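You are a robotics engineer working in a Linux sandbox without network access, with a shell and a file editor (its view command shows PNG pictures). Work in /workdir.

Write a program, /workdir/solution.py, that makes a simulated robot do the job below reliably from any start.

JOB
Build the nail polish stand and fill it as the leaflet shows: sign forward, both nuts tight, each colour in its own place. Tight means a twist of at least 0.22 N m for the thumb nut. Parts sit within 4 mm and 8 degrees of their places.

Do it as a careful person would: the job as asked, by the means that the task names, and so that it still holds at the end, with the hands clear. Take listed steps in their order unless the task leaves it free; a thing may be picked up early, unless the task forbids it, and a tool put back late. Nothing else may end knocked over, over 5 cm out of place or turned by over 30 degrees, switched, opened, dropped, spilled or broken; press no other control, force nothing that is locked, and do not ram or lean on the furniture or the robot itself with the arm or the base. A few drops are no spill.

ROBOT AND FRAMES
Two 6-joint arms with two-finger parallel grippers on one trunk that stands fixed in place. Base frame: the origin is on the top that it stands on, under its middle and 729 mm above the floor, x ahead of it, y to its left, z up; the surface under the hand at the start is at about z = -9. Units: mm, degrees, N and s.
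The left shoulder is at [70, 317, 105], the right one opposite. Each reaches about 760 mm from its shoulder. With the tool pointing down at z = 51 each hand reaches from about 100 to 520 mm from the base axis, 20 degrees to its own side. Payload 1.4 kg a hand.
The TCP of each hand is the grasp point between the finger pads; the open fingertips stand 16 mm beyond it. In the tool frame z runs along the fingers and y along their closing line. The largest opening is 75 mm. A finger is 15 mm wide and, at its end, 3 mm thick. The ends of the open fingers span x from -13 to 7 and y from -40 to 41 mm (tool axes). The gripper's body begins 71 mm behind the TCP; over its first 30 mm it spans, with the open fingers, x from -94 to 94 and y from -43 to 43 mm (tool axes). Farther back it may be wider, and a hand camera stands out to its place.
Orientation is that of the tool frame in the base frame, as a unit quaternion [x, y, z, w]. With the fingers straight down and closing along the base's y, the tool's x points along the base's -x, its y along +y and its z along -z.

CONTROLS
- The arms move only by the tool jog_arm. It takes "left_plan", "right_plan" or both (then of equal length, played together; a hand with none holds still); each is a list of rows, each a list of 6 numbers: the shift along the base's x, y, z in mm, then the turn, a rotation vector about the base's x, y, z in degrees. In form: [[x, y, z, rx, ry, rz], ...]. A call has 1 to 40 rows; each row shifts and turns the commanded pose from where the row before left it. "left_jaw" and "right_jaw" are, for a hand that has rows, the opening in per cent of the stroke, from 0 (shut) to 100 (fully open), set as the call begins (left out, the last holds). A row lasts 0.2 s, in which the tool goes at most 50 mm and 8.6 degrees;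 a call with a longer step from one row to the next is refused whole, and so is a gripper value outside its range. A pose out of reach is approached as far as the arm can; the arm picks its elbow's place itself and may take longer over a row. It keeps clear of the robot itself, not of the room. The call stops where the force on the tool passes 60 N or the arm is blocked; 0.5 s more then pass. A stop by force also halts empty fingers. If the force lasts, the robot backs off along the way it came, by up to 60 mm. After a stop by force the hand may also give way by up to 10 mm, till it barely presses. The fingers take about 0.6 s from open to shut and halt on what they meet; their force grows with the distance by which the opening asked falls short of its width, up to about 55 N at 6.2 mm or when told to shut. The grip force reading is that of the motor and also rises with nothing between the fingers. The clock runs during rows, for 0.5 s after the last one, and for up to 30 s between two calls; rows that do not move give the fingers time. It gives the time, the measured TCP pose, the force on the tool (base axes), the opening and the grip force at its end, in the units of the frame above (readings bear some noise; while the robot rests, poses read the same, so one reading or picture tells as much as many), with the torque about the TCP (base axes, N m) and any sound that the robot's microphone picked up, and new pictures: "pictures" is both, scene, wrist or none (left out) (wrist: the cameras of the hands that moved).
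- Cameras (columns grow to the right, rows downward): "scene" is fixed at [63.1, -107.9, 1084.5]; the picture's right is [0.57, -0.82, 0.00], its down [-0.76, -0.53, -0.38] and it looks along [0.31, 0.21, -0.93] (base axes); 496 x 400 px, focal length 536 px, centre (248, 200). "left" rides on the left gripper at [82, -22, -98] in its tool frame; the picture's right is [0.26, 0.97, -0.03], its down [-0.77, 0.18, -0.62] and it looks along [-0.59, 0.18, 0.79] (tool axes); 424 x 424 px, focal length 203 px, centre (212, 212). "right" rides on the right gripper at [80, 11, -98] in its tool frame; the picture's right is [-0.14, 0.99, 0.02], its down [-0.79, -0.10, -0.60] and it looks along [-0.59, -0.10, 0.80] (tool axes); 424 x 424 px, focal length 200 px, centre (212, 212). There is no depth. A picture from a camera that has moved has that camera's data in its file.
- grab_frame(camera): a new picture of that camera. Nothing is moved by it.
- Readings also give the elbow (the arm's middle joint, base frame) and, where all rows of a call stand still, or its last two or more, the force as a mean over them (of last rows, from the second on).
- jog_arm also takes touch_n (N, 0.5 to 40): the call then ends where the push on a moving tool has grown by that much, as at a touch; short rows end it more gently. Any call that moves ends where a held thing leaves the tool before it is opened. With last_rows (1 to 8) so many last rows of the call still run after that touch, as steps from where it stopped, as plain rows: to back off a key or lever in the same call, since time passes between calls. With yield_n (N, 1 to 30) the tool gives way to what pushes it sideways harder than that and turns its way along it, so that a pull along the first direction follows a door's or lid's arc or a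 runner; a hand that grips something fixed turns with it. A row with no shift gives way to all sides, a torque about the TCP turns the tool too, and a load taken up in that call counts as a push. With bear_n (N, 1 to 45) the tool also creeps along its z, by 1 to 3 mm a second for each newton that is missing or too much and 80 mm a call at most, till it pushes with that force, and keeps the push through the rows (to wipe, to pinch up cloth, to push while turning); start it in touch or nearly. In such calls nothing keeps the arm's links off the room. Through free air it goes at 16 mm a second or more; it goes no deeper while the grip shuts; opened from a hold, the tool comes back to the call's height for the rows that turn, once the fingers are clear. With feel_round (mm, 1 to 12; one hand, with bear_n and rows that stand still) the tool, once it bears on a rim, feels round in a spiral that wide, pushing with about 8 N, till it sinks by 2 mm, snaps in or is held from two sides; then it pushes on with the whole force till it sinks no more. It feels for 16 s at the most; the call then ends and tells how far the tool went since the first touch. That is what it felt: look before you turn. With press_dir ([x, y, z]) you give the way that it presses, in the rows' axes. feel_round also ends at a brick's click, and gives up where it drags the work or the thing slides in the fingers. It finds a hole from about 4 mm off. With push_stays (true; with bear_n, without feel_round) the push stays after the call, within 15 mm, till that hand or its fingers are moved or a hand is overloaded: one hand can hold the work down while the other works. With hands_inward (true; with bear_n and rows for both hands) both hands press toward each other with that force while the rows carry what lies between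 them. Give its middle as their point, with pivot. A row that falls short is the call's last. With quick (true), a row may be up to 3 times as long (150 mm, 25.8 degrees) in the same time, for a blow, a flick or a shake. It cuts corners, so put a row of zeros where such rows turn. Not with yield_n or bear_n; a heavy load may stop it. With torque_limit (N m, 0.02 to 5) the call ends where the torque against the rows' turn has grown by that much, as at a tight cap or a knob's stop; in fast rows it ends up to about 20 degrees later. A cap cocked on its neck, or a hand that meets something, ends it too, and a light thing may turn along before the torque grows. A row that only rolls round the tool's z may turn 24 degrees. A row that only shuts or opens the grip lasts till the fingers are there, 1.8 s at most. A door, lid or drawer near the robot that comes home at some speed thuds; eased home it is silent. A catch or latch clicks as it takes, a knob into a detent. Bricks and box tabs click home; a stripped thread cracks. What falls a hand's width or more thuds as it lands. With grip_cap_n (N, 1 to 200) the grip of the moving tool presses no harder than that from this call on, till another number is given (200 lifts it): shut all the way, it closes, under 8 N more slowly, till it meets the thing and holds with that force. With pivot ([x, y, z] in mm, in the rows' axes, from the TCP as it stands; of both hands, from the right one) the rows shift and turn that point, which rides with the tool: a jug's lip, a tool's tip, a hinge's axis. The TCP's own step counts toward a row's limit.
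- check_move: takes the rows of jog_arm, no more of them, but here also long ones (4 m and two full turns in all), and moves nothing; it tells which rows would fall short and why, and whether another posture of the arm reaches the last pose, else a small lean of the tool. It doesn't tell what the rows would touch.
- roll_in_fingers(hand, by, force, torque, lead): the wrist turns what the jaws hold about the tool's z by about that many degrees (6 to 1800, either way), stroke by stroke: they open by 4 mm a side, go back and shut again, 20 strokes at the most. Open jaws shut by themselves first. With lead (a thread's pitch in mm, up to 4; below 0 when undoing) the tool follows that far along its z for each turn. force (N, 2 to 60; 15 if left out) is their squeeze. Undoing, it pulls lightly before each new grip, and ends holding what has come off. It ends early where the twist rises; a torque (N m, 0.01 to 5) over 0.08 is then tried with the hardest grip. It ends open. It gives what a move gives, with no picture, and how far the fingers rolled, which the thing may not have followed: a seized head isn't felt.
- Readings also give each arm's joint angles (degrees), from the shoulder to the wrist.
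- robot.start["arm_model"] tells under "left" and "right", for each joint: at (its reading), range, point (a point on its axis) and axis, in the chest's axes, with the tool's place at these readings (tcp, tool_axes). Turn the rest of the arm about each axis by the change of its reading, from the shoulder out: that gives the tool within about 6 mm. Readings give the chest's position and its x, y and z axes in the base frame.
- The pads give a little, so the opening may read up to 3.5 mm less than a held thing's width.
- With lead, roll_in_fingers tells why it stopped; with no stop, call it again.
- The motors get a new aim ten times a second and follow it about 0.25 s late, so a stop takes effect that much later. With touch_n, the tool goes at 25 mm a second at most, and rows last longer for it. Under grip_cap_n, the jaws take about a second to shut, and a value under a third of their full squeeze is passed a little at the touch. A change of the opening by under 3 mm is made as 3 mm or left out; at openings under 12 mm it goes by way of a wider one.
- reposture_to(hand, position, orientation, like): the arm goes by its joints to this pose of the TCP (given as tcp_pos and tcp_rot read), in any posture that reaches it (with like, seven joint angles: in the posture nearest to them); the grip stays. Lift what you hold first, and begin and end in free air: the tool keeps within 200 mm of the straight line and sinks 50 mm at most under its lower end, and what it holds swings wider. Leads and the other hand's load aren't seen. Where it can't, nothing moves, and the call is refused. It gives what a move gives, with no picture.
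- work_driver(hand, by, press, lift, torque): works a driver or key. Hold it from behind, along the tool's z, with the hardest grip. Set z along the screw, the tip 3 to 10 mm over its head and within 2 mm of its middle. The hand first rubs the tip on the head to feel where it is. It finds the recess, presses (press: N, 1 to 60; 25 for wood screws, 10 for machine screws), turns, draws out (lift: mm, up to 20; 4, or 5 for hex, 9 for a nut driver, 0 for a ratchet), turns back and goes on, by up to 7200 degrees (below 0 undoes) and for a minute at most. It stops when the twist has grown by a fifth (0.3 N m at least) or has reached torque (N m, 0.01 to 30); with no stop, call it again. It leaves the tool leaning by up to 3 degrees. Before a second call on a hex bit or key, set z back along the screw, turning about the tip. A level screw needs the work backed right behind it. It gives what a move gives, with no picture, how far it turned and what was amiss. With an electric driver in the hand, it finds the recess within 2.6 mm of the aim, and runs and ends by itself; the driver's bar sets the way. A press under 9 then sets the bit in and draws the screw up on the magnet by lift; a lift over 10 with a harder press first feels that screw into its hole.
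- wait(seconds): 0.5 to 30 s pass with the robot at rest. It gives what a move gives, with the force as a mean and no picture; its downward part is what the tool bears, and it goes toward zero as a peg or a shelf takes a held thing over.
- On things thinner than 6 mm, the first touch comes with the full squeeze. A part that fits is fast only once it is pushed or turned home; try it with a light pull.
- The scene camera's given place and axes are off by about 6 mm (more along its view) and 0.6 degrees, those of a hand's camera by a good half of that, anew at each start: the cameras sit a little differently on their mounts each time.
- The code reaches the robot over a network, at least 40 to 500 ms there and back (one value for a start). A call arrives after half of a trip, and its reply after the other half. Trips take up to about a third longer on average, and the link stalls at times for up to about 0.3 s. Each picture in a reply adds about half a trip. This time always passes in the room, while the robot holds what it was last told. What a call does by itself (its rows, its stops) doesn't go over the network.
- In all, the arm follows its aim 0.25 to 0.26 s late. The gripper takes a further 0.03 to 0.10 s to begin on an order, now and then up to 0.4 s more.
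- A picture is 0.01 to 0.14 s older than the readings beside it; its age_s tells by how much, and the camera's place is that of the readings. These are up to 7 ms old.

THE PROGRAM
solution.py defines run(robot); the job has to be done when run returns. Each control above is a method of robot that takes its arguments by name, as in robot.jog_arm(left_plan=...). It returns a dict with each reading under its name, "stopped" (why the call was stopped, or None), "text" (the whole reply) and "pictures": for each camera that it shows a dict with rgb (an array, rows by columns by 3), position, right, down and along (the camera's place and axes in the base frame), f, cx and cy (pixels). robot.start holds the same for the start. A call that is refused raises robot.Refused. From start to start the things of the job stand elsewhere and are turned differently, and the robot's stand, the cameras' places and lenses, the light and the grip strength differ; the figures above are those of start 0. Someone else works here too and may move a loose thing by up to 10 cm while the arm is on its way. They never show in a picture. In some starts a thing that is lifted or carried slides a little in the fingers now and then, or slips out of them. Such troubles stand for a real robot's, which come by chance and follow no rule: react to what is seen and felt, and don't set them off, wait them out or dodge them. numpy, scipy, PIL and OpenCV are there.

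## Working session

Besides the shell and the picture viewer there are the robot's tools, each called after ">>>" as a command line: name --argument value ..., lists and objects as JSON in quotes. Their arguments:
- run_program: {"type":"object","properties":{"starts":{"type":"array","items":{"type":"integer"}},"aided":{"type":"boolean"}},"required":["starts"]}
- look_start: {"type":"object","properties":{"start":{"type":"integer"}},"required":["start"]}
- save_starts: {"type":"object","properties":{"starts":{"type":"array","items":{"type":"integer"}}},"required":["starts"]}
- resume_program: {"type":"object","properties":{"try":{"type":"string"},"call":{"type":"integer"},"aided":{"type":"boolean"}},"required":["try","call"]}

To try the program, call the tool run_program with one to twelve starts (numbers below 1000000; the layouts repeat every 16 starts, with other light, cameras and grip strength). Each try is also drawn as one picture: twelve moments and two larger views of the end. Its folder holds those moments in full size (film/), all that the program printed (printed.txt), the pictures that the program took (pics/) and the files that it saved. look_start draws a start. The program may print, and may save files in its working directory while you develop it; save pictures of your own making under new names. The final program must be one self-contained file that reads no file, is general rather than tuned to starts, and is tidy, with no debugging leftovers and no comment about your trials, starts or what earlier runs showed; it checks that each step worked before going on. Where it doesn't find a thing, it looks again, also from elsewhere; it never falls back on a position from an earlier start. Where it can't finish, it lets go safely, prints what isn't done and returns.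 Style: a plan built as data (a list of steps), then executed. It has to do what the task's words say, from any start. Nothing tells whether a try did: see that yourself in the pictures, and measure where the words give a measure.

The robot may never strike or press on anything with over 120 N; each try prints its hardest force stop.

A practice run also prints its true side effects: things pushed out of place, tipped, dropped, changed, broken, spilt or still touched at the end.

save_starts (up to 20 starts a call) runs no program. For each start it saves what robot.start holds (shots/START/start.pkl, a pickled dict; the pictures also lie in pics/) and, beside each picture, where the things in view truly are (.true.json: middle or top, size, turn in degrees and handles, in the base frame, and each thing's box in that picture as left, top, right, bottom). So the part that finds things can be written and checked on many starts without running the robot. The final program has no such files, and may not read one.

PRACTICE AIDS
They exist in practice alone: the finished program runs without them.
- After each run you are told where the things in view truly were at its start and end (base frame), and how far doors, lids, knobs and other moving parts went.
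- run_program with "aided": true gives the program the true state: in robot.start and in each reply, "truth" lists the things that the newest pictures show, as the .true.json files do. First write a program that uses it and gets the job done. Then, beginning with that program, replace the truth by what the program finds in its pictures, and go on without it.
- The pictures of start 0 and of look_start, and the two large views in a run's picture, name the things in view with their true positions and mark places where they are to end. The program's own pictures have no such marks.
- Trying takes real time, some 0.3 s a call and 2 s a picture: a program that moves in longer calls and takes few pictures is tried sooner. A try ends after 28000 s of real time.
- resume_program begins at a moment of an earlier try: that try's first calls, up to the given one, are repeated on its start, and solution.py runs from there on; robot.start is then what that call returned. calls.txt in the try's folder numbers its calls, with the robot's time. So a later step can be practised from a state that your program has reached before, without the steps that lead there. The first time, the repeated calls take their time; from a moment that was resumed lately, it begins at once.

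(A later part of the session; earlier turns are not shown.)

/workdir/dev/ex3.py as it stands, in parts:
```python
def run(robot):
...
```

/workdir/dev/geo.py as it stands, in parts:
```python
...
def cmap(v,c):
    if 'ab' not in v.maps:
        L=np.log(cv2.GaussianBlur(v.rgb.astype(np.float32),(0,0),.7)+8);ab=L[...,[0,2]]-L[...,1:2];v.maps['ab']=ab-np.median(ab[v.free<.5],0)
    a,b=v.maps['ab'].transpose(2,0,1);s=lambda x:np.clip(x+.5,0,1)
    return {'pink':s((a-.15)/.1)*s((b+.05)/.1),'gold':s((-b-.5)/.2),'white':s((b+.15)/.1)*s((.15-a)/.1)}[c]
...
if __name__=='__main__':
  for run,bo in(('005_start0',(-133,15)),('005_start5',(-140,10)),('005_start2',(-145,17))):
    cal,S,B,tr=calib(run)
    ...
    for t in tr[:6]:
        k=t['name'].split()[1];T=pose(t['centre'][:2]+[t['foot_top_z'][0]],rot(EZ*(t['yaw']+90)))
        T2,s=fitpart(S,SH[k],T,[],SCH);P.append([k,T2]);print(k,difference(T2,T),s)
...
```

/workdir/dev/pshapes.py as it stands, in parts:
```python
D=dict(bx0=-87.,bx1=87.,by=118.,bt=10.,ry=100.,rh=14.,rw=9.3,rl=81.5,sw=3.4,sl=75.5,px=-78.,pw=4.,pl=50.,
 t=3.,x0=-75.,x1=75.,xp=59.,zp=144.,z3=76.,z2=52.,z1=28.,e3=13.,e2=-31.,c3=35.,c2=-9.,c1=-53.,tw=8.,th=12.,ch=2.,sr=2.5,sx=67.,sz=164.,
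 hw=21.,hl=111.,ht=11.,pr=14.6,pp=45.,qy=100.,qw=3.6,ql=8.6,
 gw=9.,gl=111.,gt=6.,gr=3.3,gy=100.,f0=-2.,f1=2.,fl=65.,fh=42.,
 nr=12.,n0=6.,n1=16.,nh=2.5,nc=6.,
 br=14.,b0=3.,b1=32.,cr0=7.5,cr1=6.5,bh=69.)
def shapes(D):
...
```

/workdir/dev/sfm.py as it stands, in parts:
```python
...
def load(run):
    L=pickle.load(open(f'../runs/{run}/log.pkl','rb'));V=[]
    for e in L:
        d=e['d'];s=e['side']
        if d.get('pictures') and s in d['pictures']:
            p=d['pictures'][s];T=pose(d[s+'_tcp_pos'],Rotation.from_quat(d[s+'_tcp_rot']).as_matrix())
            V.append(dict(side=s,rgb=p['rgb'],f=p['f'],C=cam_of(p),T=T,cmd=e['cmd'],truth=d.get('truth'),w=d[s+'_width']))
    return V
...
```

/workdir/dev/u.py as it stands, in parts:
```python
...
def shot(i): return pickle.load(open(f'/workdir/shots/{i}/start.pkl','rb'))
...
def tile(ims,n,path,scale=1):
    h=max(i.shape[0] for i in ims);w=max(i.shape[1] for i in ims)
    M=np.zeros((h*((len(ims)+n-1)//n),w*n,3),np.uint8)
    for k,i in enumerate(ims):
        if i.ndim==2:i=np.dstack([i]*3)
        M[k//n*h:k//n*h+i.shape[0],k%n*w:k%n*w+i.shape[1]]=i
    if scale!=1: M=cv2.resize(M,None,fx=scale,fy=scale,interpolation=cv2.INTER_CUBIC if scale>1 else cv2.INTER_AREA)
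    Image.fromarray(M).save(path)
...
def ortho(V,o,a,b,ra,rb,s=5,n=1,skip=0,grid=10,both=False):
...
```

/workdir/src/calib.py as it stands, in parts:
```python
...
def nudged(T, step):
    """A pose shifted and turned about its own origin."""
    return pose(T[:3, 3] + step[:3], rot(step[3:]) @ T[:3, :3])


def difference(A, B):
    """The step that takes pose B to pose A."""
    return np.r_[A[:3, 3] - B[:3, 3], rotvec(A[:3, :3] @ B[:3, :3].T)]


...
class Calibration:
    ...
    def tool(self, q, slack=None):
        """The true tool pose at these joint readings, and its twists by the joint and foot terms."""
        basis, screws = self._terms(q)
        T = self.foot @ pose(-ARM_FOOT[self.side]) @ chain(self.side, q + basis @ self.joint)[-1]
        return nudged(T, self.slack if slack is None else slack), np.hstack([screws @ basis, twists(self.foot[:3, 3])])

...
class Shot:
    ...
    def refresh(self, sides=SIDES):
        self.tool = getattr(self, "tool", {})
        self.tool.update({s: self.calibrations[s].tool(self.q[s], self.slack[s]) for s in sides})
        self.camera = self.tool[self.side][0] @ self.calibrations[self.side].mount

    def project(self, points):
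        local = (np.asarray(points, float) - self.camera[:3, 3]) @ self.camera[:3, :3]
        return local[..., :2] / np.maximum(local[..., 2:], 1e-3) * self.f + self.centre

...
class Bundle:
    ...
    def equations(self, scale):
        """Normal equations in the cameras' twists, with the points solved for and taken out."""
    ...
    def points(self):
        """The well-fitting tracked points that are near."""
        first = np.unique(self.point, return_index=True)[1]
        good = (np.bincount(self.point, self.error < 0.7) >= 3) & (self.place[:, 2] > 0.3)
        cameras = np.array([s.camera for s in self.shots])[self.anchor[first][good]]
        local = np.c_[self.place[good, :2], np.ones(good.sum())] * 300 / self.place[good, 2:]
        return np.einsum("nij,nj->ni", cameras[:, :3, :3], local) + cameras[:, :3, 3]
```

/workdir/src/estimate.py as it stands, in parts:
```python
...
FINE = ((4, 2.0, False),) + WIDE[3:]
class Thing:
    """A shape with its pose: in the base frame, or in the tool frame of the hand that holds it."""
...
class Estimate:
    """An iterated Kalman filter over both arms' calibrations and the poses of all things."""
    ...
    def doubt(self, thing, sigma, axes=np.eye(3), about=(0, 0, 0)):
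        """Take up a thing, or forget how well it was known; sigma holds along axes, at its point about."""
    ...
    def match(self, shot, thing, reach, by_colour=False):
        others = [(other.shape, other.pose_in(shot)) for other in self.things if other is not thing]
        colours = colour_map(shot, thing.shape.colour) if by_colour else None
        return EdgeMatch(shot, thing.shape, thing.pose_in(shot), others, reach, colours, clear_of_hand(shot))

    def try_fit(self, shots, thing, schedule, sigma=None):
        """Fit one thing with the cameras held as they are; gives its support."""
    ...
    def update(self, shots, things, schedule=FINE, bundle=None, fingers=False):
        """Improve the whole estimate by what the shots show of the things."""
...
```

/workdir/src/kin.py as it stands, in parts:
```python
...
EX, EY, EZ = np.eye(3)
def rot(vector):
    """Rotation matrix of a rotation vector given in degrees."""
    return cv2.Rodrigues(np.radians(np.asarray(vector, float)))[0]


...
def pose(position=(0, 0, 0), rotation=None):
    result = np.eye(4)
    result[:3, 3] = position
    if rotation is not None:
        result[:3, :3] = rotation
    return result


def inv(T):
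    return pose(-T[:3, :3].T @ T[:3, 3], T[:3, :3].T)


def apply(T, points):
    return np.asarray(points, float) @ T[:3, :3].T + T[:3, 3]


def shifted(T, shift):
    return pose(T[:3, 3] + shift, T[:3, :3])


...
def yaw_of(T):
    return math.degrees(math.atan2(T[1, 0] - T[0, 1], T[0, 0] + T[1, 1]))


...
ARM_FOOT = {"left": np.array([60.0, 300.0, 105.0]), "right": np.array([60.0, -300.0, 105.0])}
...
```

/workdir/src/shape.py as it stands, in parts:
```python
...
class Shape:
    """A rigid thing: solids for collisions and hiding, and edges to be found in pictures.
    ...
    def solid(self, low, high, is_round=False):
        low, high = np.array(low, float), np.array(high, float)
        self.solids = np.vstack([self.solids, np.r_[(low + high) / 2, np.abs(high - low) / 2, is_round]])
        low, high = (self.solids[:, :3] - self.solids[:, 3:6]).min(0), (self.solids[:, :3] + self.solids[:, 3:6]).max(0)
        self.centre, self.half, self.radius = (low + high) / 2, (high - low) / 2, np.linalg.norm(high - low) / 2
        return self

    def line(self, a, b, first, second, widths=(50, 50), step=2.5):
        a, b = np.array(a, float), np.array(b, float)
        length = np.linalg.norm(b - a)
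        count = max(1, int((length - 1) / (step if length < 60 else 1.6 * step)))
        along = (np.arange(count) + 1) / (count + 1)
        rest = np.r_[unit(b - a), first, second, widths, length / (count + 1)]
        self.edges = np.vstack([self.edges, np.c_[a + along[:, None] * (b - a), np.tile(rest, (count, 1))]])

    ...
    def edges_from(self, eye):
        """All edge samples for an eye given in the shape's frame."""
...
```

```bash
cd /workdir && cat > src/hand.py <<'E'


# ---------------------------------------------------------------- the hand in its own camera

# Cuts through a finger from its tip up: z, x of its back edge, thickness.
FINGER_CUTS = ((16, -6, 2.8), (-10, -29, 7.2), (-30, -50, 16), (-50, -76, 25), (-62, -97, 30), (-72, -97, 32))
FINGER_FRONT = 7.0


def finger_shape(way):
    """The edges of a finger that its hand's camera sees against the background."""
    shape = Shape("dark").solid((-97, -1, -110), (-96, 1, -109))
    shape.line((5.9, way * 3.36, 12.55), (6.1, way * 7.31, -10.45), EX, way * EY / 5 - EX)
    shape.line((6.1, way * 9.32, -15.45), (6.4, way * 22.11, -46.45), EX, way * EY / 5 - EX)
    shape.line((5.9, -way * 0.5, 15.75), (5.9, way * 1.5, 15.75), EX, EZ)
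    shape.line((-7.2, -way * 0.17, 13.55), (-27.5, way * 0.57, -8.45), -way * EY, -EX)
    if way > 0:
        shape.line((6.4, -32, -62.95), (6.4, -25, -62.95), EX, EZ)
    return shape


FINGER_SHAPES = {way: finger_shape(way) for way in (-1, 1)}


def fingers_in(shot):
    fingers = [Thing("finger", shape, pose(way * EY * shot.width[shot.side] / 2))
               for way, shape in FINGER_SHAPES.items()]
    for finger in fingers:
        finger.holder = shot.side
    return fingers


def hand_mask(shot):
    mask = np.zeros(shot.rgb.shape[:2], np.uint8)
    half = shot.width[shot.side] / 2
    pieces = [[(x, y, z) for x in (-97, 8) for y in (-45, 45) for z in (-63, -140)]]
    for way in (-1, 1):
        for cuts in zip(FINGER_CUTS, FINGER_CUTS[1:]):
            pieces.append([(x, way * (half + y), z) for z, back, thick in cuts
                           for x in (back, FINGER_FRONT - 1) for y in (0, thick)])
    for piece in pieces:
        pixels = np.clip(shot.project(apply(shot.tool[shot.side][0], piece)), -2000, 2000)
        cv2.fillConvexPoly(mask, cv2.convexHull(np.round(pixels).astype(np.int32)), 1)
    return mask


def clear_of_hand(shot):
    """1 where the shot shows something else than its own hand."""
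    if "clear" not in shot.maps:
        shot.maps["clear"] = 1 - cv2.dilate(hand_mask(shot), np.ones((5, 5), np.uint8))
    return shot.maps["clear"]
E
cd dev; cat > geo2.py <<'E'
from geo import *
for f in('../src/estimate.py','../src/hand.py'):exec(open(f).read())
colour_map=lambda v,c:(-np.log(v.rgb.max(2)+10.)).astype(np.float32) if c=='dark' else cmap(v,c)
D.update(z3=74,z2=49,z1=24)
W=[]
for run in('005_start0','005_start5','005_start2'):
    cal,S,B,tr,P=pickle.load(open(run+'.geo','rb'));E=Estimate(shot(int(run[9:])));SH=shapes(D)
    for v in S:v.calibrations=E.calibration;v.slack['right' if v.side=='left' else 'left']=E.calibration['right' if v.side=='left' else 'left'].slack
    W.append((E,S,B,tr,P,cal))
def mk(D):
    SH=shapes(D);s=SH['side'];s.edges=s.edges[KEEP];return SH
KEEP=shapes(D)['side'].edges[:,2]>16
names=[k for k in D if k not in('x0','x1','zp','sz','hl','ht','gl','bt','t') and k[0]!='n' and k not in('br','b0','b1','cr0','cr1','bh')]+['bt']
for E,S,B,tr,P,cal in W:
    P0=E.covariance.copy();SH=mk(D)
    for s in SIDES:c=E.calibration[s];c.joint=cal[s].joint;c.foot=cal[s].foot;c.mount=cal[s].mount
    for v in S:v.refresh()
    for k,T in P:
        t=Thing(k,SH[k],T);E.doubt(t,[10]*3+[3]*3)
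    for t in E.things[:2]:
        T0=t.T;best=[]
        for dz in range(-16,17,4):
            t.T=shifted(T0,EZ*dz);s=E.try_fit(S[:36:2],t,FINE);best.append((s[0],dz,t.T))
        t.T=max(best)[2]
    E.update(S,E.things,FINE[1:],B,True)
    A=E.things[-1].T;G=pose([*A[:2,3],tr[0]['foot_top_z'][0]+10],rot(EZ*yaw_of(A)))@inv(A)
    for s in SIDES:E.calibration[s].foot=G@E.calibration[s].foot
    for t in E.things:t.T=G@t.T
    for v in S:v.refresh()
for rnd in range(4):
    SH=mk(D);dS=[mk({**D,k:D[k]+1e-4}) for k in names];n=len(names);H=np.eye(n)*.1;g=np.zeros(n);sc=(2,1,.7,.6)[rnd]
    for E,S,B,tr,P,cal in W:
        E.covariance[:64,:64]=P0
        for t in E.things:t.shape=SH[t.name];E.doubt(t,[10]*3+[3]*3 if t.name!='base' else [.01]*6)
        sup=E.update(S,E.things,FINE[1:],B,True)
        if rnd==3:
            for t,q in zip(E.things,tr[:6]+[tr[0]]):print(t.name,t.T[:3,3]-(q['centre'][:2]+[q['foot_top_z'][0]]),np.degrees(t.T[:2,2]),sup[t])
            for s in SIDES:print(E.calibration[s].joint,difference(E.calibration[s].foot,pose(ARM_FOOT[s])),np.std([v.slack[s] for v in S if v.side==s],0))
        for t in E.things:
            Ht=np.zeros((n+6,n+6));gt=np.zeros(n+6);act=[j for j in range(n) if not(np.array_equal(dS[j][t.name].edges,t.shape.edges) and np.array_equal(dS[j][t.name].flanks,t.shape.flanks))]
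            for v in S:
                m=E.match(v,t,4 if rnd==0 else 2)
                if len(m.points)<4:continue
                m.equations(t.T,sc);eye=apply(inv(t.T),v.camera[:3,3]);J=np.zeros((len(m.miss),n+6))
                for j in act:J[:,j]=((v.project(apply(t.T,dS[j][t.name].edges_from(eye)[m.kept,:3]))-m.pixels)*m.normal).sum(1)/1e-4
                for j in range(6):J[:,n+j]=((v.project(apply(nudged(t.T,np.eye(6)[j]*1e-4),m.points))-m.pixels)*m.normal).sum(1)/1e-4
                w=m.weight/(1+(m.miss/sc)**2)**2/sc**2*(np.linalg.norm(m.points-eye,axis=1)<260);Ht+=J.T@(w[:,None]*J);gt+=J.T@(w*m.miss)
            K=Ht[:n,n:]@np.linalg.inv(Ht[n:,n:]+1e-3*np.eye(6));H+=Ht[:n,:n]-K@Ht[n:,:n];g+=gt[:n]-K@gt[n:]
    d=-np.linalg.solve(H,g)
    for k,x in zip(names,d):D[k]+=1.3*x
print({k:round(float(D[k]),2) for k in names})
pickle.dump((D,[(E,S,B.points()) for E,S,B,*_ in W]),open('geo2.pkl','wb'))
E
time OPENBLAS_NUM_THREADS=1 python3 geo2.py
```

```text
side [-5.46 -3.46 -4.06] [-0.1  -0.04] [1874.09 2092.76]
side [-5.38 -3.09 -4.06] [-0.16  0.01] [1486.62 1655.15]
shelf [-7.19 -3.08 -6.78] [-0.19 -0.08] [4128.19 4288.19]
shelf [-7.02 -3.48 -6.64] [-0.17 -0.07] [5641.81 5877.79]
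shelf [-6.11 -3.5  -6.44] [-0.22 -0.05] [6441.12 6710.6 ]
sign [-5.98 -3.24 -6.08] [-0.28 -0.  ] [3099.82 3585.17]
base [-142.01  -19.66   10.  ] [0. 0.] [10685.24 12704.29]
[ 0.51  0.97 -0.32  0.6  -3.21  0.93  0.04  0.09  0.38  0.7   0.31  0.15  0.01  0.08] [-1.3   2.23 -7.13  0.22 -2.13  0.  ] [0.5  0.49 0.42 0.14 0.09 0.15]
[-0.21  0.2   0.07  0.06 -0.07 -0.46  0.05  0.05  0.33  0.59  0.15  0.15  0.18  0.09] [-4.93 -2.2  -6.85  0.09 -1.31 -0.  ] [0.5  0.7  0.27 0.06 0.05 0.16]
side [ 5.18 -5.38 -4.11] [-0.17  0.03] [3750.99 4201.72]
side [ 5.04 -6.11 -3.98] [-0.16  0.04] [2314.49 2619.  ]
shelf [ 1.66 -3.59 -6.42] [-0.23  0.04] [3670.58 3751.06]
shelf [ 1.36 -4.22 -6.23] [-0.29  0.11] [5509.52 5652.45]
shelf [ 1.23 -5.48 -6.03] [-0.29  0.14] [6089.65 6296.58]
sign [ 1.07 -5.99 -5.6 ] [-0.27  0.09] [3384.73 3780.1 ]
base [-107.14   36.88   10.  ] [ 0. -0.] [12463.22 14422.51]
[ 0.28 -0.23 -0.61 -2.14 -3.02 -2.86  0.04  0.11  0.23  0.96  0.15  0.14  0.49 -0.05] [ 0.16  0.18 -5.78  0.11 -0.61  0.  ] [0.38 0.48 0.2  0.07 0.06 0.15]
[-0.12  0.47 -0.7  -0.77 -1.9   0.08  0.05  0.03  0.53  0.87  0.16  0.14  0.23  0.05] [-2.85  0.98 -7.14  0.05 -1.19 -0.  ] [0.43 0.61 0.25 0.06 0.05 0.16]
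side [-6.94  2.34 -4.08] [-0.08 -0.03] [1633.85 1785.48]
side [-6.81  2.43 -4.  ] [-0.16 -0.02] [1234.62 1368.75]
shelf [-6.26  2.22 -6.65] [-0.13 -0.03] [3967.25 4106.92]
shelf [-6.14  2.4  -6.52] [-0.29 -0.02] [5471.42 5563.88]
shelf [-6.18  1.87 -6.49] [-0.2  -0.02] [4909.02 5055.93]
sign [-6.29  2.78 -6.11] [-0.2  0. ] [2685.01 3029.58]
base [-143.76   16.67   10.  ] [ 0. -0.] [ 8665.79 10204.08]
[-0.21 -0.4   0.08  0.87  0.67 -3.76  0.05  0.03  0.56  0.42  0.12  0.15  0.15  0.04] [-2.47 -0.59 -8.06  0.21 -0.76 -0.  ] [0.27 0.26 0.27 0.09 0.06 0.14]
[-0.23  0.59 -0.55  1.3   1.27  1.59  0.05  0.03  0.57  0.41  0.    0.14  0.24  0.11] [-1.3   1.34 -8.73  0.12 -1.19 -0.  ] [0.49 0.6  0.23 0.05 0.06 0.15]
{'bx0': -86.47, 'bx1': 89.0, 'by': 118.83, 'ry': 100.01, 'rh': 15.42, 'rw': 8.99, 'rl': 81.16, 'sw': 3.21, 'sl': 75.45, 'px': -76.95, 'pw': 1.26, 'pl': 50.04, 'xp': 59.2, 'z3': 73.99, 'z2': 48.97, 'z1': 23.89, 'e3': 13.17, 'e2': -30.91, 'c3': 35.11, 'c2': -8.92, 'c1': -52.98, 'tw': 8.08, 'th': 13.27, 'ch': 1.49, 'sr': 2.11, 'sx': 66.74, 'hw': 20.94, 'pr': 14.56, 'pp': 45.02, 'qy': 100.05, 'qw': 3.59, 'ql': 8.59, 'gw': 8.94, 'gt': 5.85, 'gr': 3.2, 'gy': 100.18, 'f0': -2.38, 'f1': 2.29, 'fl': 64.7, 'fh': 41.73, 'bt': 8.54}
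real	0m47.761s
user	0m46.326s
sys	0m1.351s
```

```bash
cd /workdir
cd dev; cat > geo3.py <<'E'
from geo import *
for f in('../src/estimate.py','../src/hand.py'):exec(open(f).read())
colour_map=lambda v,c:(-np.log(v.rgb.max(2)+10.)).astype(np.float32) if c=='dark' else cmap(v,c)
import __main__;__main__.Estimate=Estimate;__main__.Thing=Thing
D,W=pickle.load(open('geo2.pkl','rb'))
def views(k,T=None):
    E,S,P=W[k];T=E.things[-1].T if T is None else T
    return [dict(rgb=v.rgb,f=v.f,C=inv(T)@v.camera) for v in S]
E
python3 - <<'E'
from geo3 import *
ims=[ortho(views(k),[-87,0,0],-EY,EZ,(20,140),(-25,25),7,grid=10,skip=j) for k,j in((0,0),(1,0))]+[ortho(views(k),[0,-119,0],EX,EZ,(-100,20),(-25,25),7,grid=10) for k in(0,1)]+[ortho(views(k),[0,0,0],-EY,EX,(20,140),(-110,-60),7,grid=10,n=5) for k in(0,1)]
tile(ims,2,'../v/a.png')
for E,S,P in W:
    P=apply(inv(E.things[-1].T),P);P=P[(P[:,0]>200)&(P[:,0]<450)&(P[:,2]>20)&(abs(P[:,1]-100)<250)];w=np.ones(len(P))
    for s in(30,10,5,3,2,1,1):
        A=np.c_[np.ones(len(P)),P[:,1:]];c=np.linalg.lstsq(A*w[:,None],P[:,0]*w)[0];r=A@c-P[:,0];w=1/(1+(r/s)**2)
    print(len(P),c[0],np.degrees(np.arctan(c[1:])),np.median(abs(r)),yaw_of(E.things[-1].T),E.things[-1].T[:3,3])
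E
```

```text
173 248.27279670522876 [-0.07 29.95] 0.9500411523667935 11.786970812861673 [242.99 241.34  13.  ]
178 248.04927270719722 [-0.03 30.02] 0.709185425741282 -12.279613761866278 [332.86  98.88  15.  ]
96 249.27025857091397 [ 0.06 29.69] 0.7404650959230139 -0.9907765769822912 [281.24 176.67  17.  ]
```

View /workdir/v/a.png

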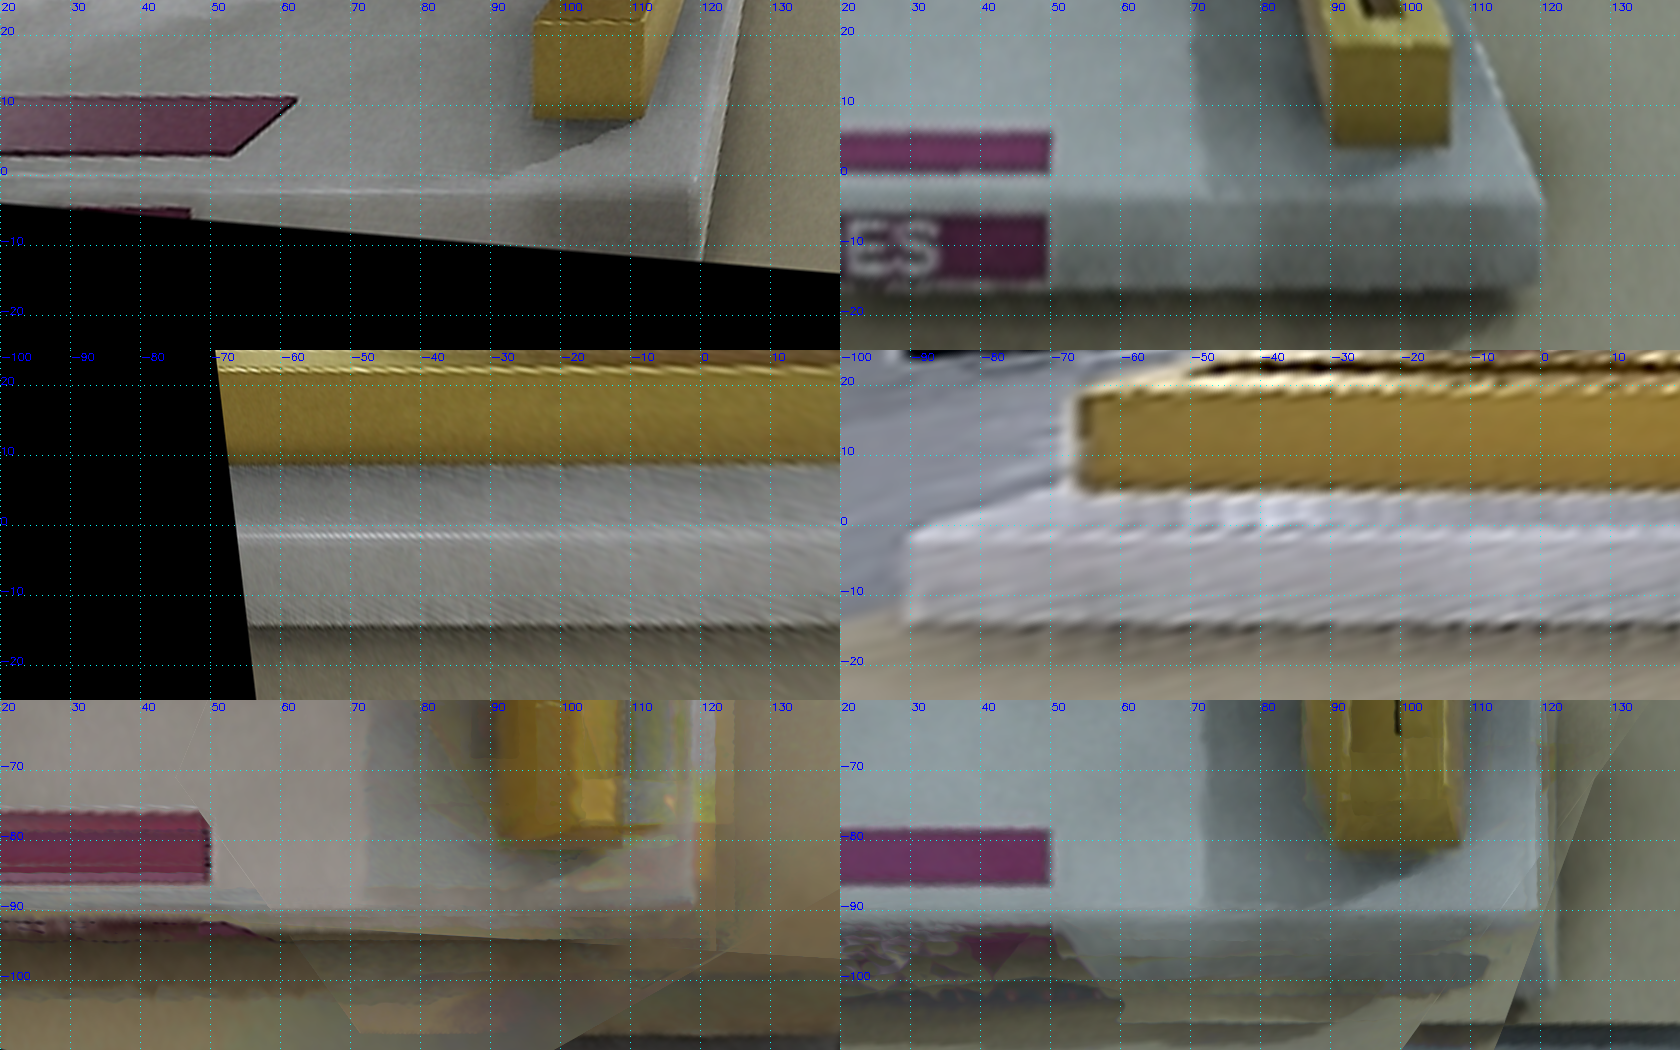

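```bash
cd /workdir && ls -la . src dev runs && wc -l src/* dev/*.py
```

```text
.:
total 52
drwxr-xr-x  9 agent agent 4096 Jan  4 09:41 .
drwxr-xr-x 22 root  root  4096 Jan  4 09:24 ..
drwxr-xr-x  2 agent agent 4096 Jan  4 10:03 dev
drwxr-xr-x  2 agent agent 4096 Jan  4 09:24 pics
drwxr-xr-x  8 agent agent 4096 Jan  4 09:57 runs
drwxr-xr-x 38 agent agent 4096 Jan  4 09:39 shots
-rw-r--r--  1 agent agent 5695 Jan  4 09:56 solution.py
drwxr-xr-x  2 agent agent 4096 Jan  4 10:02 src
drwxr-xr-x  3 agent agent 4096 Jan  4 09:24 start0
-rw-r--r--  1 agent agent  927 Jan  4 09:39 t1.py
drwxr-xr-x  2 agent agent 4096 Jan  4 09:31 v

dev:
total 756408
drwxr-xr-x 2 agent agent      4096 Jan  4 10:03 .
drwxr-xr-x 9 agent agent      4096 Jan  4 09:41 ..
-rw-r--r-- 1 agent agent  35623121 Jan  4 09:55 005_start0.cal
-rw-r--r-- 1 agent agent  83814285 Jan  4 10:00 005_start0.geo
-rw-r--r-- 1 agent agent  37703937 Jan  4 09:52 005_start0.sfm
-rw-r--r-- 1 agent agent  35618344 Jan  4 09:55 005_start2.cal
-rw-r--r-- 1 agent agent  83566946 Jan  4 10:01 005_start2.geo
-rw-r--r-- 1 agent agent  37389972 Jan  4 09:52 005_start2.sfm
-rw-r--r-- 1 agent agent  35621825 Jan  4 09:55 005_start5.cal
-rw-r--r-- 1 agent agent  83689162 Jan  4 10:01 005_start5.geo
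-rw-r--r-- 1 agent agent  37661967 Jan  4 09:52 005_start5.sfm
-rw-r--r-- 1 agent agent      2015 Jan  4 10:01 cal0.py
-rw-r--r-- 1 agent agent      2342 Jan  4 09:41 ex1.py
-rw-r--r-- 1 agent agent      1845 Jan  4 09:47 ex2.py
-rw-r--r-- 1 agent agent       996 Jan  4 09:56 ex3.py
-rw-r--r-- 1 agent agent      1304 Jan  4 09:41 ex_base.py
-rw-r--r-- 1 agent agent      1958 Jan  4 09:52 fitk.py
-rw-r--r-- 1 agent agent       890 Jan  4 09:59 g1.py
-rw-r--r-- 1 agent agent       473 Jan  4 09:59 g2.py
-rw-r--r-- 1 agent agent      2626 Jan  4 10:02 g3.py
-rw-r--r-- 1 agent agent      2861 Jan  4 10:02 geo.py
-rw-r--r-- 1 agent agent 285956144 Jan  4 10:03 geo2.pkl
-rw-r--r-- 1 agent agent      3323 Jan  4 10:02 geo2.py
-rw-r--r-- 1 agent agent       424 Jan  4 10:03 geo3.py
-rw-r--r-- 1 agent agent  17805851 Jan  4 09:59 grip.pkl
-rw-r--r-- 1 agent agent      1928 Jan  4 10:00 pshapes.py
-rw-r--r-- 1 agent agent      5186 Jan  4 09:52 sfm.py
-rw-r--r-- 1 agent agent      1895 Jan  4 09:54 u.py

runs:
total 32
drwxr-xr-x 8 agent agent 4096 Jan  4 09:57 .
drwxr-xr-x 9 agent agent 4096 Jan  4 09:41 ..
drwxr-xr-x 3 agent agent 4096 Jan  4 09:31 002_start1
drwxr-xr-x 4 agent agent 4096 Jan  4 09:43 004_start0
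drwxr-xr-x 4 agent agent 4096 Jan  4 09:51 005_start0
drwxr-xr-x 4 agent agent 4096 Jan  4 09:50 005_start2
drwxr-xr-x 4 agent agent 4096 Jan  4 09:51 005_start5
drwxr-xr-x 4 agent agent 4096 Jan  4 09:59 006_start0

src:
total 52
drwxr-xr-x 2 agent agent  4096 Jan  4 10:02 .
drwxr-xr-x 9 agent agent  4096 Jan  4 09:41 ..
-rw-r--r-- 1 agent agent 10495 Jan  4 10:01 calib.py
-rw-r--r-- 1 agent agent  5738 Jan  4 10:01 edges.py
-rw-r--r-- 1 agent agent  7387 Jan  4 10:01 estimate.py
-rw-r--r-- 1 agent agent  2125 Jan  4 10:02 hand.py
-rw-r--r-- 1 agent agent  3378 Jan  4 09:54 kin.py
-rw-r--r-- 1 agent agent  6185 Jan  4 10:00 shape.py
  220 src/calib.py
  106 src/edges.py
  145 src/estimate.py
   51 src/hand.py
  100 src/kin.py
  112 src/shape.py
   30 dev/cal0.py
   40 dev/ex1.py
   32 dev/ex2.py
   16 dev/ex3.py
   23 dev/ex_base.py
   33 dev/fitk.py
   10 dev/g1.py
   11 dev/g2.py
   39 dev/g3.py
   46 dev/geo.py
   52 dev/geo2.py
    8 dev/geo3.py
   24 dev/pshapes.py
   82 dev/sfm.py
   32 dev/u.py
 1212 total
```

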